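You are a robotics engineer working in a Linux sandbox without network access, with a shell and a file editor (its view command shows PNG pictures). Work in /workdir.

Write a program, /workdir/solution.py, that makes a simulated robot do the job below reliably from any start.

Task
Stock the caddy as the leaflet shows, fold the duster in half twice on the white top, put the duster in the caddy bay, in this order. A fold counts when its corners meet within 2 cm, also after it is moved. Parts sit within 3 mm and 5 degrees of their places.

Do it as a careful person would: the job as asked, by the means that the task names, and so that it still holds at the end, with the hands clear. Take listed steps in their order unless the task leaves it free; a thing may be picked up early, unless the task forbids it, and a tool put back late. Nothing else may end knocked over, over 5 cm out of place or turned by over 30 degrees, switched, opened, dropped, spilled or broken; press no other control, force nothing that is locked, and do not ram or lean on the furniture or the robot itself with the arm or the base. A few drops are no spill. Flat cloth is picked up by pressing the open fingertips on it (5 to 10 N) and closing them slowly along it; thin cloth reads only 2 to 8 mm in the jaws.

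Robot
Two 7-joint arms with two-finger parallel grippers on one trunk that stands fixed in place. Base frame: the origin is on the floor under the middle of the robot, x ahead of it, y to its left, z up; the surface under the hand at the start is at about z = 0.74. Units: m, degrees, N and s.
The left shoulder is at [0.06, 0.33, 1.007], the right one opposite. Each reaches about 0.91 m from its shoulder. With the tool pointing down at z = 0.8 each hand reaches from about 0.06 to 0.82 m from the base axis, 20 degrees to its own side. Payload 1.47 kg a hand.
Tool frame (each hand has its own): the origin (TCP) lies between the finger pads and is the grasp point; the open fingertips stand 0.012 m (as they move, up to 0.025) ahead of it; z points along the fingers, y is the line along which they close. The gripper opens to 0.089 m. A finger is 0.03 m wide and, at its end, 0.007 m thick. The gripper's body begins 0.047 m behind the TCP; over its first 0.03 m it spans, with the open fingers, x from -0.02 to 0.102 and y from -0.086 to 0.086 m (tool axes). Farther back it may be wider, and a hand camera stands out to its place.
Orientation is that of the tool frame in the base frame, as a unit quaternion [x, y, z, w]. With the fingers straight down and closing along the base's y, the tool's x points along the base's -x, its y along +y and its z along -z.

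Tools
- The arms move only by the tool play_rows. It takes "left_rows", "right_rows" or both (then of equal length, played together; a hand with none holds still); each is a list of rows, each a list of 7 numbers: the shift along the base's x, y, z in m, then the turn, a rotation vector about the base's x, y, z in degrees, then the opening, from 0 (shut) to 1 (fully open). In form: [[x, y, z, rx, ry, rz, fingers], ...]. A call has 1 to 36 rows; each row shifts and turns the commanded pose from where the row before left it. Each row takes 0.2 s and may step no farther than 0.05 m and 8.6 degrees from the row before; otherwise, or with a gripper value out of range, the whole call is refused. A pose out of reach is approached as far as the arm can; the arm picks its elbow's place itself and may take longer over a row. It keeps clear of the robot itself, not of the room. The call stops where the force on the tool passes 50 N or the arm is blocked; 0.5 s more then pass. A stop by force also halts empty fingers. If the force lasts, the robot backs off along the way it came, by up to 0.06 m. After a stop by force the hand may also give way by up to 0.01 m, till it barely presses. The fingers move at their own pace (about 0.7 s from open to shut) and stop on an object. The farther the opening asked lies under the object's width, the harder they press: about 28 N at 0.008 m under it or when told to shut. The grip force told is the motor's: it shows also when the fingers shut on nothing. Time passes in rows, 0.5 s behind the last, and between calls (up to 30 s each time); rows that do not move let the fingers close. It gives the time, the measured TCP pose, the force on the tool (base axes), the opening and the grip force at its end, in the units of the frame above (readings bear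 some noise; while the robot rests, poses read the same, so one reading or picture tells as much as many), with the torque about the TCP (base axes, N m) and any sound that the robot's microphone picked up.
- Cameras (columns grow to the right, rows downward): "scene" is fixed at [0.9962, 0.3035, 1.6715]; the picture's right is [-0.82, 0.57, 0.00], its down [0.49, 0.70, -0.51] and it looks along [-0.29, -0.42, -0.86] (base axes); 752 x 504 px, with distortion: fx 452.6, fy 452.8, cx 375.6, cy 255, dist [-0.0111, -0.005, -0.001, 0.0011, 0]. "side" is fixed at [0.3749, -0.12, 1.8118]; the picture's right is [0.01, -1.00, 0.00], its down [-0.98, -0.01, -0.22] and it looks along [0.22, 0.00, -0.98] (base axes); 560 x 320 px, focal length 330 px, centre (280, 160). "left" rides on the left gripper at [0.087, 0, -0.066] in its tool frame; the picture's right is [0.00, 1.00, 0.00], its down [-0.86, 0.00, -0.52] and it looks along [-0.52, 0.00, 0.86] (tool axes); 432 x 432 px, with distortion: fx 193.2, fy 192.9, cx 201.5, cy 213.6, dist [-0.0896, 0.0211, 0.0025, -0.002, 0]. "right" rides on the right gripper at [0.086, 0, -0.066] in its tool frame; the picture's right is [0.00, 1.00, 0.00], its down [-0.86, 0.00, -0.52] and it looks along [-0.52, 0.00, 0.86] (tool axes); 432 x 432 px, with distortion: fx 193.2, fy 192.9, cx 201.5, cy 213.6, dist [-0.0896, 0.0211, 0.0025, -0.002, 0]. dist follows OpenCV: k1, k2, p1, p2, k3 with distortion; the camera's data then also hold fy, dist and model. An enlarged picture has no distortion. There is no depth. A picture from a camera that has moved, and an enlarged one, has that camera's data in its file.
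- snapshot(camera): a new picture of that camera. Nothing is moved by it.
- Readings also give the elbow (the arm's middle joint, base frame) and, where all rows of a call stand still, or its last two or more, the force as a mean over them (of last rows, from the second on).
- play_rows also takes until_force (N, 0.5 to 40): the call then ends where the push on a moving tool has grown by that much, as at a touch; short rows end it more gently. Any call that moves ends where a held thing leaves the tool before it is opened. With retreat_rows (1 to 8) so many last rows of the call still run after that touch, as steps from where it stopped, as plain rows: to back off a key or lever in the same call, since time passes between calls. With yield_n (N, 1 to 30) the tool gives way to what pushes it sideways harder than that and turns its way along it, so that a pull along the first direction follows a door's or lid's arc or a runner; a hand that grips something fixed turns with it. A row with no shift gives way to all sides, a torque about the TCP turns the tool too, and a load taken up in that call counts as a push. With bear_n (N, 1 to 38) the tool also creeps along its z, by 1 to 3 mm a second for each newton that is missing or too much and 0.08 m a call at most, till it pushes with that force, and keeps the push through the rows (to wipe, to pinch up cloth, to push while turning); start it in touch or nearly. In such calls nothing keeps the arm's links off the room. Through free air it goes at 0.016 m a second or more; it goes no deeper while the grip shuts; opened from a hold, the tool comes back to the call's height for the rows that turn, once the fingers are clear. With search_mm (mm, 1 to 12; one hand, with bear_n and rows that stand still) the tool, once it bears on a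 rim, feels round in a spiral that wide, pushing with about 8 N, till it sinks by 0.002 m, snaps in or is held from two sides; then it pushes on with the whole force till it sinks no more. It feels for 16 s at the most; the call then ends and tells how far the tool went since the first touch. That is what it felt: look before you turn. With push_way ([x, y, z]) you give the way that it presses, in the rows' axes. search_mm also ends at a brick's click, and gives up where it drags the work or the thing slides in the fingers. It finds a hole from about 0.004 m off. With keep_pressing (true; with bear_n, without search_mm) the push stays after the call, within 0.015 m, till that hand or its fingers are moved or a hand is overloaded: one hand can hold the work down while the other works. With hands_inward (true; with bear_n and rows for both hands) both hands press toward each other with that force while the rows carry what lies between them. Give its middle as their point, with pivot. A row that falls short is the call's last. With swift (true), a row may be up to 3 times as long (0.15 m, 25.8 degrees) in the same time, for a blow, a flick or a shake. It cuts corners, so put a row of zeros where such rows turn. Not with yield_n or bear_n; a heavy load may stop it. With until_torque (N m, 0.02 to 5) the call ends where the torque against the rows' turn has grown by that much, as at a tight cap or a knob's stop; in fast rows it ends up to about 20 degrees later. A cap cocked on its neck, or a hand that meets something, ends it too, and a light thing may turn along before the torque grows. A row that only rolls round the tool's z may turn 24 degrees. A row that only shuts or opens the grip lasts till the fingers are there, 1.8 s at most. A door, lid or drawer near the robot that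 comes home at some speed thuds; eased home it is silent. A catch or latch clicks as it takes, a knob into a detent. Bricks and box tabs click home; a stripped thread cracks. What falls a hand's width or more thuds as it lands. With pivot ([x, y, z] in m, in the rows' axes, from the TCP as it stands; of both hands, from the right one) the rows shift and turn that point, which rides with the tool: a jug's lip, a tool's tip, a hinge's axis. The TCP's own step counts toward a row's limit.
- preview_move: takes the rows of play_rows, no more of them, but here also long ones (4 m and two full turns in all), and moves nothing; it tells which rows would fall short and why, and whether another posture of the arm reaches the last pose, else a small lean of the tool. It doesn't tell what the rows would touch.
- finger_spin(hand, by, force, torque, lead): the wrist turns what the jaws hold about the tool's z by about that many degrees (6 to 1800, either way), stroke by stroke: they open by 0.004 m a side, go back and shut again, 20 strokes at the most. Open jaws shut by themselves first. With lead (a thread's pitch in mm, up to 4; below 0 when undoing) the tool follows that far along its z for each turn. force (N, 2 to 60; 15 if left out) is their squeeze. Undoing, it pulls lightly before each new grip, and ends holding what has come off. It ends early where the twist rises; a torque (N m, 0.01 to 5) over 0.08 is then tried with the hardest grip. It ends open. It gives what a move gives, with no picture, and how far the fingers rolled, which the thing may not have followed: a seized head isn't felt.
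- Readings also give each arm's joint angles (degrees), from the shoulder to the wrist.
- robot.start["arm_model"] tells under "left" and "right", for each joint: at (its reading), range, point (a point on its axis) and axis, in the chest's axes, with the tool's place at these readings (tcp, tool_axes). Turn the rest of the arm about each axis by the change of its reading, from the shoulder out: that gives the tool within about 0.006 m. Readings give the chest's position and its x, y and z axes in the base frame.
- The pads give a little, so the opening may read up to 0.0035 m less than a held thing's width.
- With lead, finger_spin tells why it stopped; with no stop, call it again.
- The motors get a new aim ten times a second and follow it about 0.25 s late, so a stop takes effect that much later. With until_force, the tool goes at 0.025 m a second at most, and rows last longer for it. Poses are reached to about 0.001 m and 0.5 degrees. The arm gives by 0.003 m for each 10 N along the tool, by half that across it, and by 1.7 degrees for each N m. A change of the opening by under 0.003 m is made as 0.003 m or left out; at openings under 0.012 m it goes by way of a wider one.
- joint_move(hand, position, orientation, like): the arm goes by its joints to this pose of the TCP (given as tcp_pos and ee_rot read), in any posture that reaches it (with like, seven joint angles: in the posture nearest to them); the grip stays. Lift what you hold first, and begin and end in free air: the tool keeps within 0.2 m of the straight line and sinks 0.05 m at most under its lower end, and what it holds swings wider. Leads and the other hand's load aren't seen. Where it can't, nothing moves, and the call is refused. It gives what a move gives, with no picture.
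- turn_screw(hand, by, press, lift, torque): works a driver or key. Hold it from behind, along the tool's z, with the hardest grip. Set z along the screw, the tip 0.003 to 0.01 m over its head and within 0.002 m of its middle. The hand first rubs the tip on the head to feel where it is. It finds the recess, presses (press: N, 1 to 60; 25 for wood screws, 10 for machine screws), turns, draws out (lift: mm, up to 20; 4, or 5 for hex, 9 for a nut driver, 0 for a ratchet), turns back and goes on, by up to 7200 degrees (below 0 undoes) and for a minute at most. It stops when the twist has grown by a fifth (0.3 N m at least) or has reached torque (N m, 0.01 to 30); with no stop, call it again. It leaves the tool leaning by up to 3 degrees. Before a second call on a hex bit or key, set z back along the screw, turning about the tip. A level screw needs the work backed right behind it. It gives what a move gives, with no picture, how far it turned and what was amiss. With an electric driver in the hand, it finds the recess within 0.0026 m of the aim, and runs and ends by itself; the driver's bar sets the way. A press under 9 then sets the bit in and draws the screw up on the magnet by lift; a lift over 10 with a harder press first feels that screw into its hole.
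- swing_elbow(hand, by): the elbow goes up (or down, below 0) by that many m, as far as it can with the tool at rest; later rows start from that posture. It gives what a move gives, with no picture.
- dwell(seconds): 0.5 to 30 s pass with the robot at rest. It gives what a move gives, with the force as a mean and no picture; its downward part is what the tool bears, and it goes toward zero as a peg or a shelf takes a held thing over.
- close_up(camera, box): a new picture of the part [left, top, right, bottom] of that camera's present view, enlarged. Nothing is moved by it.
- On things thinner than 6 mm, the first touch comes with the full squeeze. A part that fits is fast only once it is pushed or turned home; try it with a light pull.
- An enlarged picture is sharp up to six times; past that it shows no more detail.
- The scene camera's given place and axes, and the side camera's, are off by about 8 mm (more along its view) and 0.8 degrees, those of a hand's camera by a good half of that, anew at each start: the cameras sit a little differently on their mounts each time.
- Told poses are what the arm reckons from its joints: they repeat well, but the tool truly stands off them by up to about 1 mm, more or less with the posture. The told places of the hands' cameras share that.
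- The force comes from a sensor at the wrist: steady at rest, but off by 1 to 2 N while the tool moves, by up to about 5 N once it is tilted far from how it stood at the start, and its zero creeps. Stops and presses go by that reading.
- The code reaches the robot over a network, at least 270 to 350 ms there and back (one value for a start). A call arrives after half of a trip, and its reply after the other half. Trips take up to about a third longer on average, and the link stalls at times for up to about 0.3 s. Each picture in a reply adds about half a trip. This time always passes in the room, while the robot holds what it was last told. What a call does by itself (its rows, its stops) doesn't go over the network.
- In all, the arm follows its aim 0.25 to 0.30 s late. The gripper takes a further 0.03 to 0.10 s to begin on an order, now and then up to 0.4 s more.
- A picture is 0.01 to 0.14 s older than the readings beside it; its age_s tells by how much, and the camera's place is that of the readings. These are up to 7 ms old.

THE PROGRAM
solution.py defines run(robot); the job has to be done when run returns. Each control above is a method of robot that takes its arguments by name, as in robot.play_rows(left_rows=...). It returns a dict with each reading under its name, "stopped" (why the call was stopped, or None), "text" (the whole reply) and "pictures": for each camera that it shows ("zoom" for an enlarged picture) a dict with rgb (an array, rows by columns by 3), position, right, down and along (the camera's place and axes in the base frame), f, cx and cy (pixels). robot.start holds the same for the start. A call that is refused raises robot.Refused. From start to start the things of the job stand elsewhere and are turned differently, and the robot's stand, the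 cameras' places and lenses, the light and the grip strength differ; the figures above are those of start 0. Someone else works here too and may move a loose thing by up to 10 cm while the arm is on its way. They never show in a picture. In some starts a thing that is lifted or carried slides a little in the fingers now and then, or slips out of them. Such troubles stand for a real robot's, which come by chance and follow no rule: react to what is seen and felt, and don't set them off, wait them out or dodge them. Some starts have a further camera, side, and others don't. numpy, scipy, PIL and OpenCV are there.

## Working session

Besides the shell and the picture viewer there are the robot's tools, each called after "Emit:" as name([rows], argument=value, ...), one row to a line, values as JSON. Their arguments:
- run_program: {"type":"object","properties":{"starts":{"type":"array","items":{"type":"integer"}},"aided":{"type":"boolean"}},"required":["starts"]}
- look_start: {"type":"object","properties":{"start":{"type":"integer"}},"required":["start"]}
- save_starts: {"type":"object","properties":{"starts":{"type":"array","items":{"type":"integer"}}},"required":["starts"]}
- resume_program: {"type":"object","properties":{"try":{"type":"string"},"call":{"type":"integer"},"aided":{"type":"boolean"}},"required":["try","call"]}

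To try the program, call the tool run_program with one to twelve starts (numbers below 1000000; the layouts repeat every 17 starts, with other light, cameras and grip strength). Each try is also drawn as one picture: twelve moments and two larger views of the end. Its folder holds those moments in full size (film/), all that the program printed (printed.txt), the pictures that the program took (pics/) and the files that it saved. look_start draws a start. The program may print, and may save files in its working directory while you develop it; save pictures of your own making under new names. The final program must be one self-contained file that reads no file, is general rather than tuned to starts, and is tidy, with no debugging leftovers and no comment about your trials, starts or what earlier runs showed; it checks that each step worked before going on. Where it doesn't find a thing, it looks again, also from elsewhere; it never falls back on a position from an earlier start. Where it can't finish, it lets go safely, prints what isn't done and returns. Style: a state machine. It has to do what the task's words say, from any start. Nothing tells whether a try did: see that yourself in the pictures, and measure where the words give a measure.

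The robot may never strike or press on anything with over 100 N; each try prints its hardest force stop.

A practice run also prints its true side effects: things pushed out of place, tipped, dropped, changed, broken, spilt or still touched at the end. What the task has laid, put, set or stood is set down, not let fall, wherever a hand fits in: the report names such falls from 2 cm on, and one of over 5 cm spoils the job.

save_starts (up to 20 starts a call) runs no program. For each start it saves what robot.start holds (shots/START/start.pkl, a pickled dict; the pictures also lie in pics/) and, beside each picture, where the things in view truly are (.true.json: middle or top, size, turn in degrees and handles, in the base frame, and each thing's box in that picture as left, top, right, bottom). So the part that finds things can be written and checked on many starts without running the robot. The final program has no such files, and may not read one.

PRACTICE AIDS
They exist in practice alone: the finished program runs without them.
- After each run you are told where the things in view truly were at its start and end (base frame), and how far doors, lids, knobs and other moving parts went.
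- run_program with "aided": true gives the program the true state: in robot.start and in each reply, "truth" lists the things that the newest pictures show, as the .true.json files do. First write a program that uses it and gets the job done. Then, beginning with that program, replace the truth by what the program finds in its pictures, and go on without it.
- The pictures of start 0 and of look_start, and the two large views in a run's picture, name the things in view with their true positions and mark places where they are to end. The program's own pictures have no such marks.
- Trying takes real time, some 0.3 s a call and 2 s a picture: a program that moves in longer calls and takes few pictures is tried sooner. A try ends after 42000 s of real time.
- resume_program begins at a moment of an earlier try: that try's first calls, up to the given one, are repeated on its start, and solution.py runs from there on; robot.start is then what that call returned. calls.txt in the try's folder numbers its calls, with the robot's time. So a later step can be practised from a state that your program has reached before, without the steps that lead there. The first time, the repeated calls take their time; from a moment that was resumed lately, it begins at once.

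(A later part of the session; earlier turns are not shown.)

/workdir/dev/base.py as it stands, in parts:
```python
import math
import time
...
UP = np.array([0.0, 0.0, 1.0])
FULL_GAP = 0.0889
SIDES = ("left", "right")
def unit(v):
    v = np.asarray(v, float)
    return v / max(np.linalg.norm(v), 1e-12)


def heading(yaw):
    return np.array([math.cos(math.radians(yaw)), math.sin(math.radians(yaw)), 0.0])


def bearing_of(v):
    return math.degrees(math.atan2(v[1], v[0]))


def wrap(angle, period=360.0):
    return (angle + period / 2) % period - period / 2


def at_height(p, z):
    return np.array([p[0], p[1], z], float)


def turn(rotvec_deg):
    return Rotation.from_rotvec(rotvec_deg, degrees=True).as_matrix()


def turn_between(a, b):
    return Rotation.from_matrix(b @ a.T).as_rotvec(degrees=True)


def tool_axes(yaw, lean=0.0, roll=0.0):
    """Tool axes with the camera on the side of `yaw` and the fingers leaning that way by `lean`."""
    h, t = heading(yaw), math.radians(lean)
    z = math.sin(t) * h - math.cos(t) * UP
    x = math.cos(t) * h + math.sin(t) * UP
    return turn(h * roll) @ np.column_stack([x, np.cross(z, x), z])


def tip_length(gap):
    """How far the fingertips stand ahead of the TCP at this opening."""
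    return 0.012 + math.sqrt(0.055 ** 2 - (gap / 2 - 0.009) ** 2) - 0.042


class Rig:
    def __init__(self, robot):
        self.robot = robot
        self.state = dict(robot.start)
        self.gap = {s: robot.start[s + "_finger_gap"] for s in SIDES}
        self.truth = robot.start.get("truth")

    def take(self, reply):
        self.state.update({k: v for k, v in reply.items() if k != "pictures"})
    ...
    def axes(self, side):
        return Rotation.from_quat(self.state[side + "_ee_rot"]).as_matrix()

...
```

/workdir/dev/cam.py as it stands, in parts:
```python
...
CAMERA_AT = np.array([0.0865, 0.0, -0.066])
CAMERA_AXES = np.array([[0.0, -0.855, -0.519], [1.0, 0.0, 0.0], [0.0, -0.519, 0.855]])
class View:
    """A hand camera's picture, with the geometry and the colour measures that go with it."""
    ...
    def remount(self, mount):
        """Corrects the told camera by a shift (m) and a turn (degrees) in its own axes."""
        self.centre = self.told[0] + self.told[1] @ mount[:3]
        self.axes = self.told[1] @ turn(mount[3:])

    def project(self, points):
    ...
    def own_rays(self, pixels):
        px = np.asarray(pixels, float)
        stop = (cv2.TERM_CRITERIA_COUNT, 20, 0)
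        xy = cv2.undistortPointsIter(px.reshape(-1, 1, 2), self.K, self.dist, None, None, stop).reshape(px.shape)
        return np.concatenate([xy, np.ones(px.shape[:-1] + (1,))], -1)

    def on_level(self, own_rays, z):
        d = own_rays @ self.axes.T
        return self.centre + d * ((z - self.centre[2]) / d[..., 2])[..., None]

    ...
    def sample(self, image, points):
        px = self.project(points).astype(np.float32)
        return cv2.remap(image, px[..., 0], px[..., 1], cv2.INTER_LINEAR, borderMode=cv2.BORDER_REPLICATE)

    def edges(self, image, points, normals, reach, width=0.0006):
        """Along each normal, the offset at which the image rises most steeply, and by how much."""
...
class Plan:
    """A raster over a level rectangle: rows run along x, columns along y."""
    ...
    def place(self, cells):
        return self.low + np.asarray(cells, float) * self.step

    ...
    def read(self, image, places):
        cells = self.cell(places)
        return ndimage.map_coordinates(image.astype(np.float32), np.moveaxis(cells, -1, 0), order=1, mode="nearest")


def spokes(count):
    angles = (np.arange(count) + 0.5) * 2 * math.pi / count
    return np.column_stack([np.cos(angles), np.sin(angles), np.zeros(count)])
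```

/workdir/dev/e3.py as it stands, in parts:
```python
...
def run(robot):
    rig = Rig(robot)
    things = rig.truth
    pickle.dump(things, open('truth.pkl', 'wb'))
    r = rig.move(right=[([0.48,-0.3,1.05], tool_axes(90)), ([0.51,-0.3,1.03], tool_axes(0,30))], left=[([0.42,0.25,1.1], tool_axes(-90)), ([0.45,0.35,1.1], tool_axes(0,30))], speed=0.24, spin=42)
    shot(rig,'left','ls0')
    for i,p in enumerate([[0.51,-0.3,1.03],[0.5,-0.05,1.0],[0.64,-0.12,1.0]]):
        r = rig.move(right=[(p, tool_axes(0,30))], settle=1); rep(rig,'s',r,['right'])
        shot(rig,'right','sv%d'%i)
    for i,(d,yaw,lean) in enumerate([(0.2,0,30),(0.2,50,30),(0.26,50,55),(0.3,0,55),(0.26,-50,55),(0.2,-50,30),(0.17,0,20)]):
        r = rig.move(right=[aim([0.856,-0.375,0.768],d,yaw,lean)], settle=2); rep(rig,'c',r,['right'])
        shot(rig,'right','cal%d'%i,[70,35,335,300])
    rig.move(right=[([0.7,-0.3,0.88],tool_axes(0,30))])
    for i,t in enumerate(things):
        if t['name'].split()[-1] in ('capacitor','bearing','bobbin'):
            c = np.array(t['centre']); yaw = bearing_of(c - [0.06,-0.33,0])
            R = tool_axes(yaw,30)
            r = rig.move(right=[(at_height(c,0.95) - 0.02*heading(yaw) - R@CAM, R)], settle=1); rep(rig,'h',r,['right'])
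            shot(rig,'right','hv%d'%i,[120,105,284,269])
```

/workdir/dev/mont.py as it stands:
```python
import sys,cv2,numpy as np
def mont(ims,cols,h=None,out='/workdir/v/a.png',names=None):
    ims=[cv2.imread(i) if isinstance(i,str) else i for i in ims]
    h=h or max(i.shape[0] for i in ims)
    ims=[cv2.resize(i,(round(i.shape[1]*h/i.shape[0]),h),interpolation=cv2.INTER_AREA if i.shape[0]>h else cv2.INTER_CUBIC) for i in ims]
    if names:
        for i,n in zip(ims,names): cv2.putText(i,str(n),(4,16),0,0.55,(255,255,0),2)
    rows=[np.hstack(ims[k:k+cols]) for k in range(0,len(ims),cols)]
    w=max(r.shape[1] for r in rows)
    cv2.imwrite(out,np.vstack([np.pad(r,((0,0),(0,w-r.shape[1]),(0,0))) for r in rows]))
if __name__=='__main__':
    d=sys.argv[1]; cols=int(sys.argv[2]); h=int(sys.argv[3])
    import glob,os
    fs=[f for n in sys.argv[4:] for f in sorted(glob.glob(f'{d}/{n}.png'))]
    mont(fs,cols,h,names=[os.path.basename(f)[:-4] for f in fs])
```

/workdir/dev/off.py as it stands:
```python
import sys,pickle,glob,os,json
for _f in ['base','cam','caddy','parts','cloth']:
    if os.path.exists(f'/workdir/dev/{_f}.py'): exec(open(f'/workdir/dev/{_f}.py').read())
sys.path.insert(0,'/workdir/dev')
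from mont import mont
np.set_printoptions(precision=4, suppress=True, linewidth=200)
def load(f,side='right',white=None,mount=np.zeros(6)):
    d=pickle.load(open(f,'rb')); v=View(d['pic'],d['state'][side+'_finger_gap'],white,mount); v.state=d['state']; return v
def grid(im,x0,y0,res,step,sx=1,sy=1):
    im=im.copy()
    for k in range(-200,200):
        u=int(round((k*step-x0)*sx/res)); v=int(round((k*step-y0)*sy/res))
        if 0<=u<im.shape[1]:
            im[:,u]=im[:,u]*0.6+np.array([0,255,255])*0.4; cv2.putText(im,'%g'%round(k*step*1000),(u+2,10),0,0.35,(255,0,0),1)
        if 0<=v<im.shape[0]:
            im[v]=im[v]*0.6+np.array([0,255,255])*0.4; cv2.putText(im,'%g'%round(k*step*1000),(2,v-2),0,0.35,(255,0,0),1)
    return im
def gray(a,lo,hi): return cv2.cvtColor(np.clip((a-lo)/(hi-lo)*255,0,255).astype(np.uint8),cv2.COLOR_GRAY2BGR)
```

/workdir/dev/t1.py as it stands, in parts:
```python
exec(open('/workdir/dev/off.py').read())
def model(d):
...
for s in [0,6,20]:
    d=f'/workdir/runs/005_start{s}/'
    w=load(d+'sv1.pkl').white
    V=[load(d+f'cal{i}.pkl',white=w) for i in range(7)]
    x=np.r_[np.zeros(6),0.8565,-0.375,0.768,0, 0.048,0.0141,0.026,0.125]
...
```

View /workdir/v/a.png

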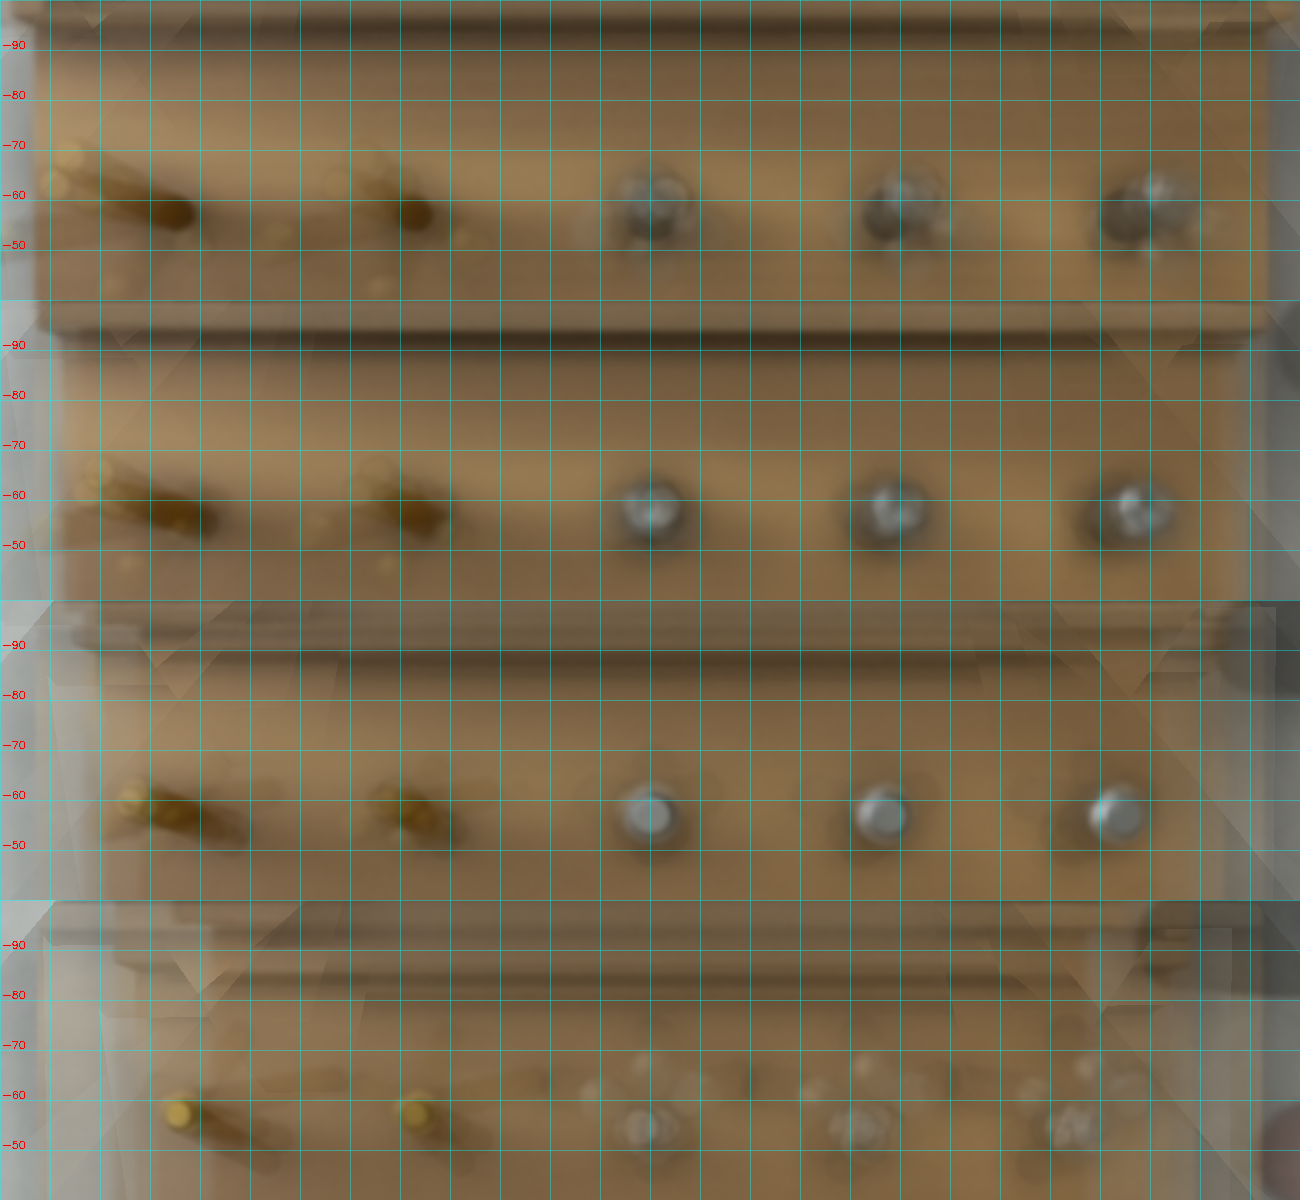

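```bash
cd /workdir/dev; cat > caddy.py <<'E'


# ---------------------------------------------------------------- the caddy

def robust_fit(misfit, start, scale, prior, spread, tolerance):
    """Gauss-Newton fit that sets outliers aside and keeps near a prior. Gives the fit and its misfits."""
    x, scale = np.array(start, float), np.array(scale, float)
    for _ in range(5):
        r = misfit(x)
        J = np.column_stack([(misfit(x + d) - r) * 100 for d in np.diag(scale / 100)])
        w = 1 / np.sqrt(1 + (r / tolerance) ** 2) / tolerance
        A = np.vstack([J * w[:, None], np.diag(scale / spread)])
        x = x - scale * np.linalg.lstsq(A, np.concatenate([r * w, (x - prior) / spread]), rcond=None)[0]
    return x, misfit(x)


class Caddy:
    """The caddy's pose. Its origin is the middle hole, on top of the block; its x runs from bay to block."""

    BLOCK, WALL, FLOOR = 0.028, 0.036, 0.006
    FRONT, BACK, HALF = 0.0263, -0.319, 0.1247
    BAY_MIDDLE, BAY_HALF = -0.2075, np.array([0.1055, 0.119])
    PITCH, HOLE, PIN_ROW = 0.048, 0.014, -0.058

    def __init__(self, origin, yaw):
        self.origin, self.yaw = np.array(origin, float), yaw

    def world(self, points):
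        return np.asarray(points, float) @ turn([0, 0, self.yaw]).T + self.origin

    def local(self, points):
        return (np.asarray(points, float)[..., :2] - self.origin[:2]) @ turn([0, 0, self.yaw])[:2, :2]

    def distance(self, points):
        """Level distance from the caddy's outline, zero within it."""
        q = self.local(points)
        ahead = np.maximum(np.maximum(q[..., 0] - self.FRONT, self.BACK - q[..., 0]), 0)
        return np.hypot(ahead, np.maximum(np.abs(q[..., 1]) - self.HALF, 0))

    def in_bay(self, points, margin=0.0):
        return (np.abs(self.local(points) - [self.BAY_MIDDLE, 0]) < self.BAY_HALF - margin).all(-1)

    @classmethod
    def outline(cls):
        """Points and normals of the block's edges: the rims of the holes, then the outer edges."""
        ring = spokes(32)
        rims = np.concatenate([[0, k * cls.PITCH, 0] + cls.HOLE * ring for k in range(-2, 3)])
        outer = [([cls.FRONT, b, 0], [-1, 0, 0]) for b in np.linspace(-0.115, 0.115, 60)]
        outer += [([a, s * cls.HALF, 0], [0, -s, 0]) for a in np.linspace(-0.085, 0.02, 30) for s in (1, -1)]
        points = np.vstack([rims, [p for p, _ in outer]])
        normals = np.vstack([np.tile(ring, (5, 1)), [n for _, n in outer]])
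        return points, normals, np.arange(len(points)) >= len(rims)


def find_caddy(views, top):
    """Matches the caddy's shape to the wood seen on the top, to within about a centimetre."""
    plan = Plan([0.25, -0.9], [1.25, 0.9], 0.004)
    level = plan.at(top + Caddy.BLOCK)
    wood, light, seen = np.zeros((3,) + plan.shape, np.float32)
    for view in views:
        ok = view.clear(level)
        wood += ok * np.clip((view.sample(view.warm, level) - 0.11) / 0.05, -1, 1)
        light += ok * view.sample(view.light, level)
        seen += ok
    wood, light = wood / np.maximum(seen, 1), light / np.maximum(seen, 1)
    dips = np.clip((cv2.medianBlur(cv2.blur(light, (9, 9)), 5) - light) / 0.08, 0, 1) * (seen > 0)
    patch = Plan([-0.24, -0.24], [0.24 + plan.step / 2] * 2, plan.step)
    middle = (Caddy.FRONT + Caddy.BACK) / 2
    best = (-np.inf, None)
    for yaw in range(-180, 180, 3):
        model = Caddy(-middle * heading(yaw), yaw)
        away, q = model.distance(patch.xy), model.local(patch.xy)
        inside, rim = away == 0, (away > 0.004) & (away < 0.025)
        holes = (np.hypot(q[..., 0], wrap(q[..., 1], Caddy.PITCH)) < Caddy.HOLE) & inside
        shape = (0.5 * inside / inside.sum() - 0.5 * rim / rim.sum()).astype(np.float32)
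        score = cv2.filter2D(wood, -1, shape, borderType=cv2.BORDER_CONSTANT)
        score += 0.25 * cv2.filter2D(dips, -1, (holes / holes.sum()).astype(np.float32))
        cell = np.unravel_index(score.argmax(), score.shape)
        if score[cell] > best[0]:
            best = (score[cell], Caddy(at_height(plan.place(cell), top + Caddy.BLOCK) + model.origin, yaw))
    return best[1] if best[0] > 0.6 else None


def fit_caddy(views, caddy, mount, calibrate=False, filled=(), reaches=(0.01, 0.005, 0.0025, 0.0015)):
    """Fits the block's edges in the views; with `calibrate` also its height and the camera's mount.

    Gives the caddy, the mount and the share of the visible edge points that fit."""
    points, normals, outer = Caddy.outline()
    wanted = outer | ~np.isin(np.round(points[:, 1] / Caddy.PITCH), filled)
    points, normals, outer = points[wanted], normals[wanted], outer[wanted]
    x = np.r_[caddy.origin, caddy.yaw, mount]
    free = np.arange(10) if calibrate else np.array([0, 1, 3])
    prior = np.r_[x[:4], np.zeros(6)][free]
    scale = np.array([0.001] * 3 + [0.3] + [0.001] * 3 + [0.3] * 3)[free]
    spread = np.array([0.05, 0.05, 0.005, 10, 0.001, 0.001, 0.002, 0.1, 0.1, 0.1])[free]

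    def placed(x):
        return Caddy(x[:3], x[3]).world(points), normals @ turn([0, 0, x[3]]).T

    def misfit(part):
        y = x.copy()
        y[free] = part
        P, N = placed(y)
        out = []
        for view, (ok, rays) in zip(views, found):
            view.remount(y[4:])
            out.append(((view.on_level(rays, y[2]) - P[ok]) * N[ok]).sum(1))
        return np.concatenate(out)

    for reach in reaches:
        P, N = placed(x)
        found, visible = [], 0
        for view in views:
            view.remount(x[4:])
            width = max(0.0006, reach / 8)
            offset, rise = np.where(outer, view.edges(view.warm, P, N, reach, width),
                                    view.edges(view.light, P, N, reach, width))
            usable = view.clear(P) & (~outer | (((view.centre - P) * N).sum(1) > 0))
            ok = usable & (rise > np.where(outer, 0.04, 0.02))
            visible += usable.sum()
            found.append((ok, view.own_rays(view.project(P + N * offset[:, None]))[ok]))
        if sum(ok.sum() for ok, _ in found) < 30:
            return caddy, mount, 0.0
        x[free], rest = robust_fit(misfit, x[free], scale, prior, spread, reach / 5)
    return Caddy(x[:3], x[3]), x[4:], (np.abs(rest) < (0.001 if calibrate else 0.0006)).sum() / visible
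E
cat > parts.py <<'E'


# ---------------------------------------------------------------- the loose parts

Kind = collections.namedtuple("Kind", "name radius height grip_depth pin seats")
CAPACITOR = Kind("capacitor", 0.0133, 0.052, 0.021, -0.022, (2, 1, 0, -1, -2))
BEARING = Kind("bearing", 0.016, 0.010, 0.009, 0.018, (2, 1, 0))
BOBBIN = Kind("bobbin", 0.0153, 0.026, 0.022, 0.030, (-1, -2))
KINDS = (CAPACITOR, BEARING, BOBBIN)
SEAL = (0.0092, 0.0130)
BORE = 0.004
Part = collections.namedtuple("Part", "kind foot score")


def rims_of(kind, view, foot, axis=UP, count=48):
    """Points and normals of the edges by which a part is known, and the image that rises along the normals."""
    ring = spokes(count) @ turn(np.degrees(np.cross(UP, axis))).T
    top = foot + kind.height * axis
    if kind is BEARING:
        return np.vstack([top + SEAL[1] * ring, top + SEAL[0] * ring]), np.vstack([ring, -ring]), view.light
    facing = ring @ (view.centre - foot) > kind.radius
    points = np.where(facing[:, None], foot, top) + kind.radius * ring
    if kind is BOBBIN:
        return points, -ring, view.red
    return points, ring, view.light


def part_scores(kind, view, plan, foot_z):
    """For every cell of the plan, how much of the rim of a part standing there shows as an edge."""
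    image = view.red if kind is BOBBIN else np.log(view.light)
    full = 0.08 if kind is BOBBIN else 0.2
    levels = []
    for z in (foot_z, foot_z + kind.height):
        flat = view.sample(image, plan.at(z))
        levels.append((flat, view.clear(plan.at(z)[::3, ::3], 0.004).repeat(3, 0).repeat(3, 1)[:len(flat), :flat.shape[1]]))

    def shifted(array, offset):
        move = np.float32([[1, 0, offset[1] / plan.step], [0, 1, offset[0] / plan.step]])
        return cv2.warpAffine(array.astype(np.float32), move, plan.shape[::-1], flags=cv2.INTER_LINEAR | cv2.WARP_INVERSE_MAP)

    def rise(level, way, outer, inner):
        flat, clear = levels[level]
        return np.clip((shifted(flat, way * outer) - shifted(flat, way * inner)) / full, -1, 1), shifted(clear, way * outer)

    total, seen = np.zeros((2,) + plan.shape, np.float32)
    ring = spokes(16)[:, :2]
    for way in ring:
        if kind is BEARING:
            (a, ok), (b, _) = rise(1, way, 0.0146, 0.0111), rise(1, way, 0.0075, 0.0111)
            value = (a + b) / 2
        else:
            facing = (view.centre[:2] - plan.xy) @ way > kind.radius
            radii = (kind.radius + 0.002, kind.radius - 0.002)[::-1 if kind is BOBBIN else 1]
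            value, ok = np.where(facing, rise(0, way, *radii), rise(1, way, *radii))
        total += value * ok / len(ring)
        seen += ok / len(ring)
    flat = levels[1][0] if kind is BOBBIN else view.sample(view.warm, plan.at(foot_z + kind.height))
    tint = cv2.blur(flat, (int(0.018 / plan.step),) * 2)
    total *= (tint > 0.17) if kind is BOBBIN else (np.abs(tint) < 0.12)
    return total, seen


def find_parts(views, low, high, foot_z, allowed, step=0.0015):
    """The parts that stand upright on a level, best first."""
    plan = Plan(low, high, step)
    found = []
    for kind in KINDS:
        total, seen = np.sum([part_scores(kind, view, plan, foot_z) for view in views], axis=0)
        score = total / np.maximum(seen, 0.9) * allowed(plan.xy)
        peaks = (score > 0.55) & (score == ndimage.maximum_filter(score, 9))
        found += [Part(kind, at_height(plan.place(cell), foot_z), score[tuple(cell)]) for cell in np.argwhere(peaks)]
    kept = []
    for part in sorted(found, key=lambda p: -p.score):
        if all(np.linalg.norm(part.foot - other.foot) > 0.024 for other in kept):
            kept.append(part)
    return kept


def fit_part(kind, view, foot, hinge=None, reaches=(0.004, 0.002, 0.001)):
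    """Fits a part's edges. One that is held, across `hinge`, may also have sunk or tipped in the fingers.

    Gives its foot, its axis and the share of the visible edge points that fit."""
    held = hinge is not None
    x = np.r_[foot, 0.0]
    prior = x.copy()
    spread = np.array([0.02, 0.02, 0.002 if held else 1e-6, 2.0 if held else 1e-4])

    def axis_of(x):
        return turn(hinge * x[3]) @ UP if held else UP

    def misfit(y):
        moved = (P[ok] - x[:3]) @ (turn(hinge * (y[3] - x[3])).T if held else np.eye(3)) + y[:3]
        depth = ((moved - view.centre) @ axis_of(y)) / (rays @ axis_of(y))
        return ((view.centre + rays * depth[:, None] - moved) * N[ok]).sum(1)

    for reach in reaches:
        P, N, image = rims_of(kind, view, x[:3], axis_of(x))
        offset, rise = view.edges(image, P, N, reach, max(0.0004, reach / 5))
        ok = rise > 0.015
        if ok.sum() < 12:
            return foot, UP, 0.0
        rays = view.own_rays(view.project(P + N * offset[:, None]))[ok] @ view.axes.T
        x, rest = robust_fit(misfit, x, [0.001, 0.001, 0.001, 1.0], prior, spread, reach / 5)
    return x[:3], axis_of(x), (np.abs(rest) < 0.0005).sum() / max(view.clear(P + N * 0.001).sum(), 24)
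E
sed -i 's/^import math$/import collections\nimport math/' base.py
cat > t2.py <<'E'
exec(open('/workdir/dev/off.py').read())
for s in [0,6,20]:
    d=f'/workdir/runs/005_start{s}/'; T=pickle.load(open(d+'truth.pkl','rb'))
    w=load(d+'sv1.pkl').white
    S=[load(d+f'sv{i}.pkl',white=w) for i in range(3)]
    t=time.time(); c=find_caddy(S[:1],0.74); print(s,c.origin,c.yaw,round(time.time()-t,1))
    V=[load(d+f'cal{i}.pkl',white=w) for i in range(7)]
    c1,_,q=fit_caddy(V[:1],c,np.zeros(6)); print(c1.origin,c1.yaw,q)
    t=time.time(); c,m,q=fit_caddy(V,c1,np.zeros(6),True,reaches=(0.014,0.01,0.005,0.0025,0.0015)); print(c.origin,c.yaw,m,q,round(time.time()-t,1))
    print('single',[(tuple(np.round((c2.origin-c.origin)[:2]*1e3,1).tolist()),round(q,2).item()) for v in V for c2,_,q in [fit_caddy([v],c,m)]])
    for v in S: v.remount(m)
    t=time.time(); F=find_parts(S,[0.5,-0.66],[0.92,0.4],0.74,lambda xy:c.distance(xy)>0.01); t=time.time()-t
    out=[]
    for f in F:
        e=min(((np.linalg.norm(f.foot[:2]-th['centre'][:2]),th['name']) for th in T if 'centre' in th))
        out.append('%s%s %.2f %.1f'%(f.kind.name[:2],'' if f.kind.name in e[1] else '!!',f.score,e[0]*1e3))
    print(round(t,1),out); out=[]
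    for i,th in enumerate(T):
        k=[k for k in KINDS if k.name in th['name']]
        if not k: continue
        v=load(d+f'hv{i}.pkl',white=w,mount=m); cc=np.array(th['centre'])
        F=find_parts([v],cc-0.07,cc+0.07,0.74,lambda xy:c.distance(xy)>0.01,0.001)
        f=min(F,key=lambda f:np.linalg.norm(f.foot-cc))
        foot,ax,q=fit_part(f.kind,v,f.foot)
        P,N,im=rims_of(f.kind,v,foot); o,r=v.edges(im,P,N,0.0015,0.0004)
        out.append('%s %.2f n%d e(%.1f %.1f) q%.2f dr%.2f/%.2f'%(f.kind.name[:2],f.score,len(F),*(foot-cc)[:2]*1e3,q,np.median(o[:len(o)//2])*1e3,np.median(o[len(o)//2:])*1e3))
    print(out)
E
python3 t2.py
```

```text
0 [ 0.8483 -0.372   0.768 ] 0 1.1
[ 0.8485 -0.3724  0.768 ] 0.6427081210443839 0.325
[ 0.8561 -0.3736  0.7683] 0.3993277153174787 [-0.0037 -0.0048 -0.0112 -0.2354 -0.0569  0.229 ] 0.9848008385744235 0.2
single [((-0.1, 0.1), 0.99), ((0.1, 0.1), 1.0), ((-0.1, -0.1), 0.9), ((0.1, -0.2), 0.9), ((0.0, -0.0), 0.97), ((0.0, -0.0), 0.93), ((0.1, 0.0), 0.95)]
1.3 ['ca 1.00 1.1', 'ca 1.00 2.1', 'ca 1.00 2.1', 'ca 1.00 1.4', 'bo 1.00 2.0', 'bo 1.00 2.7', 'ca 0.98 2.1', 'be 0.78 1.5', 'be 0.78 3.5', 'be 0.74 1.4']
['ca 1.00 n3 e(0.1 0.4) q1.00 dr0.04/0.04', 'ca 1.00 n4 e(-0.2 0.8) q1.00 dr0.03/0.03', 'ca 1.00 n3 e(-0.4 0.2) q1.00 dr0.02/0.04', 'ca 1.00 n2 e(-0.1 0.6) q1.00 dr0.05/0.01', 'ca 1.00 n3 e(-0.8 0.9) q1.00 dr0.04/0.01', 'be 1.00 n4 e(-0.5 0.8) q0.96 dr0.39/0.23', 'be 1.00 n3 e(-0.3 1.3) q0.96 dr0.38/0.21', 'be 1.00 n3 e(-0.5 0.6) q0.94 dr0.39/0.21', 'bo 1.00 n2 e(-0.1 0.8) q1.00 dr0.03/0.05', 'bo 1.00 n1 e(-0.6 0.5) q1.00 dr0.01/0.02']
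6 [ 0.8563 -0.372   0.768 ] 0 1.2
[ 0.8581 -0.3763  0.768 ] 0.4862999402052231 0.8571428571428571
[ 0.8559 -0.3748  0.7686] 0.4399759148786901 [-0.0029  0.0035  0.0004  0.4032  0.3112  0.1366] 0.9741151611199155 0.2
single [((-0.0, 0.1), 0.98), ((0.1, 0.1), 0.99), ((-0.0, -0.2), 0.88), ((0.1, 0.2), 0.85), ((-0.4, -0.2), 0.86), ((0.2, -0.1), 0.9), ((-0.2, -0.2), 0.96)]
1.2 ['ca 1.00 1.5', 'ca 1.00 1.5', 'ca 1.00 0.5', 'bo 1.00 1.5', 'bo 1.00 1.6', 'ca 0.94 2.1', 'ca 0.66 1.6', 'be 0.63 0.7', 'be 0.61 0.7', 'be 0.60 0.5']
['ca 1.00 n3 e(-0.9 -0.4) q0.96 dr0.01/0.04', 'ca 0.83 n3 e(-1.0 -0.6) q0.90 dr0.01/0.03', 'ca 1.00 n3 e(-1.0 -0.1) q0.96 dr0.01/-0.00', 'ca 1.00 n2 e(-0.4 -0.9) q1.00 dr-0.03/-0.04', 'ca 1.00 n3 e(-0.4 -0.4) q0.96 dr0.01/0.01', 'be 1.00 n4 e(-0.6 -0.4) q0.99 dr0.31/0.20', 'be 1.00 n4 e(-0.7 -0.9) q0.96 dr0.32/0.16', 'be 1.00 n4 e(-0.2 -0.5) q0.99 dr0.28/0.16', 'bo 1.00 n1 e(-0.8 -1.1) q1.00 dr0.08/0.12', 'bo 1.00 n3 e(-0.6 -0.3) q1.00 dr-0.04/-0.04']
20 [ 0.8523 -0.372   0.768 ] 0 1.1
[ 0.8539 -0.3758  0.768 ] -0.11779998443628827 0.43214285714285716
[ 0.8542 -0.3758  0.7682] -0.295130842268853 [ 0.0013 -0.0015  0.0065  0.2438  0.4138  0.3113] 0.9047368421052632 0.2
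single [((-0.3, 0.4), 0.97), ((0.3, -0.1), 0.97), ((-0.3, 0.0), 0.96), ((0.4, 1.3), 0.91), ((-0.4, -0.4), 0.87), ((0.1, -0.0), 0.88), ((0.1, -0.1), 0.94)]
1.2 ['ca 1.00 3.0', 'ca 1.00 3.6', 'ca 1.00 3.5', 'ca 1.00 2.5', 'bo 1.00 2.2', 'bo 1.00 3.2', 'ca 0.98 3.2', 'be 0.74 1.6', 'be 0.73 1.4', 'be 0.71 2.5']
['ca 1.00 n3 e(-2.2 -0.4) q0.92 dr0.06/0.07', 'ca 1.00 n2 e(-2.1 -0.4) q0.90 dr0.03/0.01', 'ca 1.00 n1 e(-1.4 -0.8) q0.92 dr0.01/-0.00', 'ca 1.00 n3 e(-1.6 -1.0) q0.88 dr0.02/0.02', 'ca 1.00 n2 e(-1.7 -0.6) q0.96 dr0.03/0.03', 'be 1.00 n2 e(-1.2 -1.6) q0.97 dr0.27/0.20', 'be 1.00 n3 e(-1.9 -1.2) q1.00 dr0.30/0.22', 'be 1.00 n3 e(-1.4 -0.6) q0.96 dr0.32/0.17', 'bo 1.00 n1 e(-1.6 -1.5) q1.00 dr0.09/0.08', 'bo 1.00 n3 e(-1.5 -0.8) q1.00 dr0.04/0.07']
```

```bash
cd /workdir/dev; sed -i 's/^SEAL = .*/SEAL = (0.0090, 0.0133)/' parts.py
python3 - <<'E'
s=open('base.py').read()
s=s[:s.index('class Rig:')].rstrip()+'\n'
open('base.py','w').write(s)
E
cat > rig.py <<'E'


# ---------------------------------------------------------------- the robot

class Trouble(Exception):
    """A step did not work out."""


class Rig:
    """The two arms and their cameras, moved by poses instead of rows."""

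    def __init__(self, robot):
        self.robot = robot
        self.state = dict(robot.start)
        self.asked = {s: FULL_GAP for s in SIDES}
        self.lens = {s: dict(robot.start["pictures"][s]) for s in SIDES}
        self.white = {s: None for s in SIDES}
        self.mount = {s: np.zeros(6) for s in SIDES}
        model = robot.start["arm_model"]
        chest = np.array(robot.start["chest position"]), np.array(robot.start["chest axes"])
        self.shoulder = {s: chest[0] + np.array(model[s]["point"][0]) @ chest[1] for s in SIDES}

    def call(self, name, **arguments):
        reply = getattr(self.robot, name)(**arguments)
        self.state.update(reply)
        return reply

    def pos(self, side):
        return np.array(self.state[side + "_tcp_pos"], float)

    def axes(self, side):
        return Rotation.from_quat(self.state[side + "_ee_rot"]).as_matrix()

    def force(self, side):
        return np.array(self.state[side + "_force"], float)

    def gap(self, side):
        return self.state[side + "_finger_gap"]

    def azimuth(self, side, point):
        return bearing_of(np.asarray(point)[:2] - self.shoulder[side][:2])

    def slack(self, side, tcp, axes):
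        """By how much the arm is longer than this pose needs."""
        wrist = tcp - 0.247 * axes[:, 2] - self.shoulder[side]
        along = wrist @ axes[:, 2]
        return 0.646 - math.hypot(np.linalg.norm(wrist - along * axes[:, 2]) - 0.076, along)

    def move(self, speed=0.22, spin=40.0, least=1, settle=0, left=None, right=None, **options):
        """Plays straight legs through (position, axes, gap) waypoints; None keeps a value. Gives why it stopped."""
        legs = {}
        for side, way in (("left", left), ("right", right)):
            if way is not None:
                poses = [(self.pos(side), self.axes(side), self.asked[side])]
                for point in way:
                    point = tuple(point) + (None,) * (3 - len(point))
                    poses.append(tuple(old if new is None else new for old, new in zip(poses[-1], point)))
                legs[side] = [(np.asarray(b[0], float) - a[0], turn_between(a[1], b[1]), a[2], b[2])
                              for a, b in zip(poses, poses[1:])]
        counts = [max(least, *(math.ceil(max(np.linalg.norm(shift) / speed, np.linalg.norm(twist) / spin) / 0.2)
                               for shift, twist, _, _ in both)) for both in zip(*legs.values())]
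        rows = {}
        for side, way in legs.items():
            rows[side] = [[*map(float, shift / n), *map(float, twist / n),
                           float(np.clip((a + (b - a) * (i + 1) / n) / FULL_GAP, 0, 1))]
                          for (shift, twist, a, b), n in zip(way, counts) for i in range(n)]
            rows[side] += [[0.0] * 6 + rows[side][-1][6:]] * settle
        for i in range(0, sum(counts) + settle, 36):
            reply = self.call("play_rows", **{s + "_rows": r[i:i + 36] for s, r in rows.items()}, **options)
            for side in rows:
                self.asked[side] = rows[side][i:i + 36][-1][6] * FULL_GAP
            if reply["stopped"]:
                return reply["stopped"]
        return None

    def go(self, side, *way, **options):
        return self.move(**{side: way}, **options)

    def grip(self, side, gap, rows=1):
        return self.go(side, (None, None, gap), least=rows, settle=1)

    def swing(self, side, tcp, axes):
        """Goes to a pose in free air by the joints, ending with the elbow up."""
        outward = self.azimuth(side, tcp) * (-1 if side == "left" else 1)
        like = [outward, 0, 0, 120, 0, 35, 0]
        try:
            self.call("joint_move", hand=side, position=[float(v) for v in tcp], like=like,
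                      orientation=Rotation.from_matrix(axes).as_quat().tolist())
        except self.robot.Refused:
            self.go(side, (tcp, axes))

    def look(self, side, at=None):
        """A picture by a hand's camera, enlarged to just hold the points `at`."""
        if at is None:
            picture = self.call("snapshot", camera=side)["pictures"][side]
        else:
            R = self.axes(side)
            right, down, along = (R @ CAMERA_AXES).T
            lens = dict(self.lens[side], position=self.pos(side) + R @ CAMERA_AT, right=right, down=down, along=along)
            size = np.array(lens["rgb"].shape[1::-1])
            px = np.clip(View(lens, 0.0, np.ones(3), self.mount[side]).project(np.reshape(at, (-1, 3))), 0, size)
            half = np.clip(np.ptp(px, axis=0).max() / 2 + 4, size.min() / 12, size.min() * 0.4)
            middle = np.clip((px.min(0) + px.max(0)) / 2, half, size - half)
            box = [int(v) for v in (*(middle - half), *(middle + half))]
            picture = self.call("close_up", camera=side, box=box)["pictures"]["zoom"]
        view = View(picture, self.gap(side), self.white[side], self.mount[side])
        self.white[side] = view.white
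        return view


def eye_pose(eye, yaw, lean=LEAN):
    """The tool pose that puts the camera at `eye`."""
    axes = tool_axes(yaw, lean)
    return np.asarray(eye, float) - axes @ CAMERA_AT, axes


def aim_pose(target, distance, yaw, lean=LEAN):
    """The tool pose that shows `target` a little above the picture's middle, clear of the fingers."""
    camera = tool_axes(yaw, lean) @ CAMERA_AXES
    return eye_pose(target - distance * unit(camera[:, 2] - 0.25 * camera[:, 1]), yaw, lean)


def around(point, radius):
    return np.asarray(point, float) + radius * spokes(8)


def finger_points(gap):
    """Points on the fingers, their links and the lower end of the gripper's body, in the tool's axes."""
    tip = tip_length(gap)
    profile = [(0, 0), (0.007, 0), (0.007, 0.012), (0.013, 0.013), (0.013, 0.026), (0.015, 0.04), (0.03, 0.055),
               (0.046, 0.07), (0, 0.02)]
    points = [(x, s * (gap / 2 + out), tip - back) for out, back in profile for s in (1, -1)
              for x in np.linspace(-0.015, 0.015, 5)]
    return np.array(points + [(x, y, -0.041) for x in (-0.024, 0.03) for y in np.linspace(-0.05, 0.05, 9)])
E
sed -i 's/^SIDES = .*/SIDES = ("left", "right")\nLEAN = 30.0/' base.py
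cat > stock.py <<'E'


# ---------------------------------------------------------------- stocking

class Bench:
    """What is known of the top and the things on it."""

    def __init__(self, rig):
        self.rig = rig
        self.top = 0.74
        self.caddy = None
        self.hand = "right"
        self.parts = []
        self.seated = set()

    def park(self, side):
        out = 1 if side == "left" else -1
        self.rig.swing(side, np.array([0.46, 0.33 * out, self.top + 0.34]), tool_axes(0, LEAN))

    def rise(self, side, height):
        here = self.rig.pos(side)
        if here[2] < self.top + height - 0.003:
            self.rig.go(side, (at_height(here, self.top + height),))

    def find_caddy(self):
        rig, views = self.rig, []
        for side in SIDES:
            self.rise(side, 0.2)
            self.park(side)
            rig.grip(side, FULL_GAP)
            views.append(rig.look(side))
        for x, y in ((0.6, -0.35), (0.6, 0.35), (0.6, 0.0), (None, None)):
            self.caddy = find_caddy(views, self.top)
            if self.caddy is not None:
                self.hand = "left" if self.caddy.origin[1] > 0 else "right"
                return
            if x is not None:
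                side = "left" if y > 0 else "right"
                rig.go(side, ([x, y, self.top + 0.3], tool_axes(0, LEAN)))
                views.append(rig.look(side))
                self.park(side)
        raise Trouble("the caddy was not found")

    def block_corners(self):
        return self.caddy.world([[a, b, 0] for a in (-0.09, 0.035) for b in (-0.135, 0.135)])

    def calibrate(self):
        """Learns how the working hand's camera sits, and the top's height, from several views of the block."""
        rig, side, views = self.rig, self.hand, []
        for distance, yaw, lean in ((0.2, 0, 30), (0.2, 45, 30), (0.25, 25, 48), (0.25, -25, 48), (0.2, -45, 30),
                                    (0.17, 0, 20)):
            pose = aim_pose(self.caddy.origin, distance, self.caddy.yaw + yaw, lean)
            if rig.slack(side, *pose) > 0:
                rig.go(side, pose)
                views.append(rig.look(side, self.block_corners()))
        if len(views) < 3:
            raise Trouble("the caddy is out of reach")
        rough, _, _ = fit_caddy(views[:1], self.caddy, np.zeros(6))
        caddy, mount, share = fit_caddy(views, rough, np.zeros(6), True, reaches=(0.014, 0.01, 0.005, 0.0025, 0.0015))
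        note("calibrated", caddy.origin, caddy.yaw, mount, share)
        if share < 0.6:
            raise Trouble("the caddy's edges were not made out")
        self.caddy, rig.mount[side], self.top = caddy, mount, caddy.origin[2] - Caddy.BLOCK

    def free_top(self, xy):
        return (self.caddy.distance(xy) > 0.008) & (xy[..., 0] < 0.95)

    def survey(self):
        """Finds the parts that stand on the top."""
        rig, side, views = self.rig, self.hand, []
        out = 1 if side == "left" else -1
        self.rise(side, 0.12)
        for x, y in ((0.66, 0.2), (0.66, 0.0), (0.56, 0.1)):
            eye = np.array([x, y * out, self.top + 0.33])
            rig.go(side, eye_pose(eye, 0) + (FULL_GAP,))
            views.append(rig.look(side, at_height(eye, self.top) + [[0.3, 0, 0], [-0.15, 0.24, 0], [-0.15, -0.24, 0]]))
        self.parts = find_parts(views, [0.5, 0.1 * out - 0.36], [0.95, 0.1 * out + 0.36], self.top, self.free_top)
        note("survey", [(p.kind.name, p.foot[:2].round(3).tolist(), round(float(p.score), 2)) for p in self.parts])

    def seat(self, kind, index):
        """Where the foot of a part is when it sits in its place."""
        if kind is CAPACITOR:
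            return self.caddy.world([0, index * Caddy.PITCH, kind.pin])
        return self.caddy.world([Caddy.PIN_ROW, index * Caddy.PITCH, 0])

    def grasp_pose(self, part, yaw):
        """The pose at which the fingers' lowest corners lie beside the part, as deep as it is gripped."""
        axes = tool_axes(yaw, LEAN)
        corner = axes @ [-0.0142, 0, tip_length(2 * part.kind.radius) - 0.0005]
        return part.foot + (part.kind.height - part.kind.grip_depth) * UP - 0.003 * heading(yaw) - corner, axes

    def plan_grasp(self, part):
        """The heading and opening that keep the fingers clearest of the neighbours; and that clearance."""
        rig, side, best = self.rig, self.hand, (-np.inf, None, None, None)
        straight = rig.azimuth(side, part.foot)
        for yaw, play in itertools.product(straight + np.arange(-100, 101, 5), (0.006, 0.0035)):
            tcp, axes = self.grasp_pose(part, yaw)
            if rig.slack(side, tcp + 0.06 * UP, axes) < 0.008:
                continue
            gap = 2 * (part.kind.radius + play)
            points = tcp + finger_points(gap) @ axes.T
            room = [np.maximum(self.caddy.distance(points), points[:, 2] - self.top - Caddy.WALL).min()]
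            for other in self.parts:
                if other is not part:
                    beside = np.linalg.norm((points - other.foot)[:, :2], axis=1) - other.kind.radius
                    room.append(np.maximum(beside, points[:, 2] - other.foot[2] - other.kind.height).min())
            merit = min(min(room), 0.006) + 0.6 * play - 0.00002 * abs(yaw - (straight + self.caddy.yaw) / 2)
            if merit > best[0]:
                best = (merit, yaw, gap, min(room))
        return best[1:]

    def close_look(self, part, yaw):
        """Looks at a part and its neighbours from right above. Gives the part, or None if it has gone."""
        rig, side = self.rig, self.hand
        eye = at_height(part.foot, self.top + 0.215) - 0.01 * heading(yaw)
        rig.go(side, eye_pose(eye, yaw) + (FULL_GAP,))
        view = rig.look(side, around(part.foot + 0.03 * UP, 0.085))
        fresh = find_parts([view], part.foot - 0.075, part.foot + 0.075, part.foot[2], self.free_top, 0.001)
        self.parts = fresh + [p for p in self.parts if np.linalg.norm(p.foot - part.foot) > 0.02
                              and all(np.linalg.norm(p.foot - q.foot) > 0.02 for q in fresh)]
        for i, seen in enumerate(fresh):
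            if seen.kind is part.kind and np.linalg.norm(seen.foot - part.foot) < 0.015:
                foot, _, share = fit_part(seen.kind, view, seen.foot)
                note("close look", foot, share)
                if share > 0.5:
                    self.parts[i] = seen._replace(foot=foot)
                    return self.parts[i]
        return None

    def pick(self, kind):
        """Takes the part of this kind that stands freest. Gives its foot in the tool's axes, or None."""
        rig, side = self.rig, self.hand
        plans = [(p, self.plan_grasp(p)) for p in self.parts if p.kind is kind]
        plans = [(p, plan) for p, plan in plans if plan[0] is not None]
        if not plans:
            return None
        part, (yaw, gap, room) = max(plans, key=lambda e: min(e[1][2], 0.005) + e[1][1] + 0.002 * e[0].score)
        self.rise(side, 0.11)
        part = self.close_look(part, yaw)
        if part is None:
            return None
        yaw, gap, room = self.plan_grasp(part)
        note("pick", kind.name, yaw, gap, room)
        if yaw is None:
            return None
        tcp, axes = self.grasp_pose(part, yaw)
        over = tcp + (kind.grip_depth + 0.006) * UP
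        rig.go(side, (at_height(tcp, self.top + 0.1), axes, gap), (over,))
        if rig.go(side, (tcp, axes), until_force=4):
            if rig.pos(side)[2] > tcp[2] + 0.003:
                self.rise(side, 0.11)
                return None
            rig.go(side, (rig.pos(side) + 0.001 * UP,))
        rig.grip(side, 2 * kind.radius - 0.008, 3)
        self.parts = [p for p in self.parts if p is not part]
        if not self.holds(kind):
            rig.grip(side, gap)
            self.rise(side, 0.11)
            return None
        held = (part.foot - rig.pos(side)) @ rig.axes(side)
        return held * [1, 0, 1]

    def holds(self, kind):
        return -0.006 < self.rig.gap(self.hand) - 2 * kind.radius < 0.003

    def carry_to(self, held, foot, axes, **options):
        return self.rig.go(self.hand, (foot - axes @ held, axes), **options)

    def place(self, kind, index, held):
        """Sets the held part in its place. Tells whether it sits there."""
        rig, side = self.rig, self.hand
        axes = tool_axes(self.caddy.yaw, LEAN)
        high = self.top + 0.068
        here = rig.pos(side) + rig.axes(side) @ held
        stand_off = at_height(self.seat(kind, index), high) - 0.028 * heading(self.caddy.yaw)
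        rig.go(side, (at_height(here, high) - rig.axes(side) @ held,), (stand_off - axes @ held, axes), speed=0.18)
        for attempt in range(4):
            if not self.holds(kind):
                return False
            filled = [i for k, i in self.seated if k is CAPACITOR]
            view = rig.look(side, self.block_corners())
            caddy, _, share = fit_caddy([view], self.caddy, rig.mount[side], filled=filled)
            note("caddy", caddy.origin, caddy.yaw, share)
            self.caddy = caddy
            R = rig.axes(side)
            foot = rig.pos(side) + R @ held
            view = rig.look(side, np.vstack([around(foot, 0.024), around(foot + kind.height * UP, 0.024)]))
            seen, axis, share = fit_part(kind, view, foot, R[:, 1])
            note("held", (seen - foot) * 1000, axis, share)
            held = (seen - rig.pos(side)) @ R
            seat = self.seat(kind, index)
            mouth = at_height(seat, self.caddy.origin[2] + max(kind.pin, 0))
            axes = tool_axes(self.caddy.yaw, LEAN)
            rig.go(side, (at_height(mouth, high) - axes @ held, axes), (mouth + 0.004 * UP - axes @ held,), speed=0.12)
            for _ in range(4):
                miss = (mouth - rig.pos(side) - rig.axes(side) @ held) * [1, 1, 0]
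                note("miss", miss * 1000)
                if np.linalg.norm(miss) < 0.00025:
                    break
                rig.go(side, (rig.pos(side) + miss,))
            rig.go(side, (rig.pos(side) + (seat[2] - mouth[2] - 0.009) * UP,), until_force=5)
            left = (rig.pos(side) + rig.axes(side) @ held)[2] - seat[2]
            note("left", left * 1000, rig.force(side))
            if left < 0.002:
                rig.grip(side, 2 * kind.radius + 0.007)
                self.rise(side, 0.115)
                return True
            rig.go(side, (at_height(mouth, high) - axes @ held,), (stand_off - axes @ held, axes))
        return False
E
sed -i 's/^import collections$/import collections\nimport itertools/' base.py
cat > dbg.py <<'E'


import pickle, os, traceback
np.set_printoptions(precision=4, suppress=True, linewidth=250)
T0 = time.time()
LOG = open('log.txt', 'a')
DBG = dict(pic=0, call=0, truth=None, rig=None)
def note(*a):
    print('  #', *[round(float(x), 4) if isinstance(x, (float, np.floating)) else x for x in a], file=LOG, flush=True)
def duster():
    for t in DBG['truth'] or []:
        if t['name'] == 'duster':
            return t
_call, _look = Rig.call, Rig.look
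def call(self, name, **kw):
    DBG['rig'] = self
    try:
        r = _call(self, name, **kw)
    except Exception as e:
        print('REFUSED', name, e, file=LOG, flush=True); DBG['call'] += 1
        raise
    DBG['call'] += 1
    if r.get('truth'): DBG['truth'] = r['truth']
    if r.get('pictures'):
        DBG['pic'] += 1
    else:
        s = self.state
        hs = [h for h in SIDES if h + '_rows' in kw or kw.get('hand') == h] or SIDES
        ex = [l[:170] for l in r['text'].split('\n') if not l.startswith(('time_s', 'left_', 'right_', 'chest')) and 'joints allow' not in l and 'changed by as much' not in l]
        print(DBG['call'], name[:5], 't%s/%.0f' % (s['time_s'], time.time() - T0), *['|%s%s F%s g%.1f/%.0f J%s' % (h[0], self.pos(h), self.force(h), 1e3 * self.gap(h), s[h + '_grasp_force'], np.round(s[h + '_joint angles']).astype(int).tolist()) for h in hs], 'TOUCH' if 'changed by as much' in r['text'] else '', ex or '', file=LOG, flush=True)
    return r
def look(self, side, at=None):
    v = _look(self, side, at)
    pickle.dump(dict(gap=v.gap, white=v.white, mount=self.mount[side], side=side, truth=DBG['truth'], state={k: x for k, x in self.state.items() if k not in ('pictures', 'arm_model', 'text')}), open('m%03d.pkl' % DBG['pic'], 'wb'))
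    d = duster()
    print(DBG['call'], 'pic', DBG['pic'], side, (d['own_corners'], d['lies_open']) if d and DBG.get('cloth') else '', file=LOG, flush=True)
    return v
Rig.call, Rig.look = call, look
def scene(rig, cam='scene', box=None):
    rig.call('close_up', camera=cam, box=box) if box else rig.call('snapshot', camera=cam)
    d = duster()
    print(DBG['call'], 'pic', DBG['pic'], cam, (d['own_corners'], d['lies_open']) if d else '', file=LOG, flush=True)
E
cat > e4.py <<'E'
def run(robot):
    rig = Rig(robot)
    b = Bench(rig)
    b.find_caddy(); b.calibrate(); b.survey()
    for kind in KINDS:
        for index in kind.seats:
            for k in range(3):
                held = b.pick(kind)
                if held is not None:
                    if b.place(kind, index, held):
                        b.seated.add((kind, index)); break
                    note('PLACE FAILED'); scene(rig); b.rise('right', 0.12); rig.grip('right', FULL_GAP)
                note('RETRY'); b.survey()
    rig.go('right', aim_pose(b.caddy.origin, 0.2, 0)); rig.look('right', b.block_corners())
    b.park('right')
E
cat >> off.py <<'E'
def pic(run,n):
    d=glob.glob(f'/workdir/runs/{run}*')[0]
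    f=glob.glob(f'{d}/pics/{n:03d}_*.png')[0]
    p=json.load(open(f[:-4]+'.json')); p['rgb']=cv2.imread(f)[:,:,::-1]
    m=pickle.load(open(f'{d}/m{n:03d}.pkl','rb')) if os.path.exists(f'{d}/m{n:03d}.pkl') else dict(gap=0.089,white=None,mount=np.zeros(6))
    v=View(p,m['gap'],m['white'],m['mount']); v.meta=m; return v
def note(*a): pass
E
cat > show <<'E'
#!/usr/bin/env python3
import sys,glob
sys.path.insert(0,'/workdir/dev')
from mont import mont
# show cols height run:n,n,a-b ...
fs=[];names=[]
for a in sys.argv[3:]:
    run,ns=a.split(':'); d=glob.glob(f'/workdir/runs/{run}')+glob.glob(f'/workdir/runs/{run}*'); d=d[0]
    for n in ns.split(','):
        for k in (range(int(n.split('-')[0]),int(n.split('-')[1])+1) if '-' in n else [int(n)]):
            for f in glob.glob(f'{d}/pics/{k:03d}_*.png')[:1]: fs.append(f); names.append(f"{run.split('start')[-1]}:{k}")
mont(fs,int(sys.argv[1]),int(sys.argv[2]),names=names)
E
chmod +x show; ./mk base.py cam.py caddy.py parts.py rig.py stock.py dbg.py e4.py
```

```text
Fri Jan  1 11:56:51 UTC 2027
```

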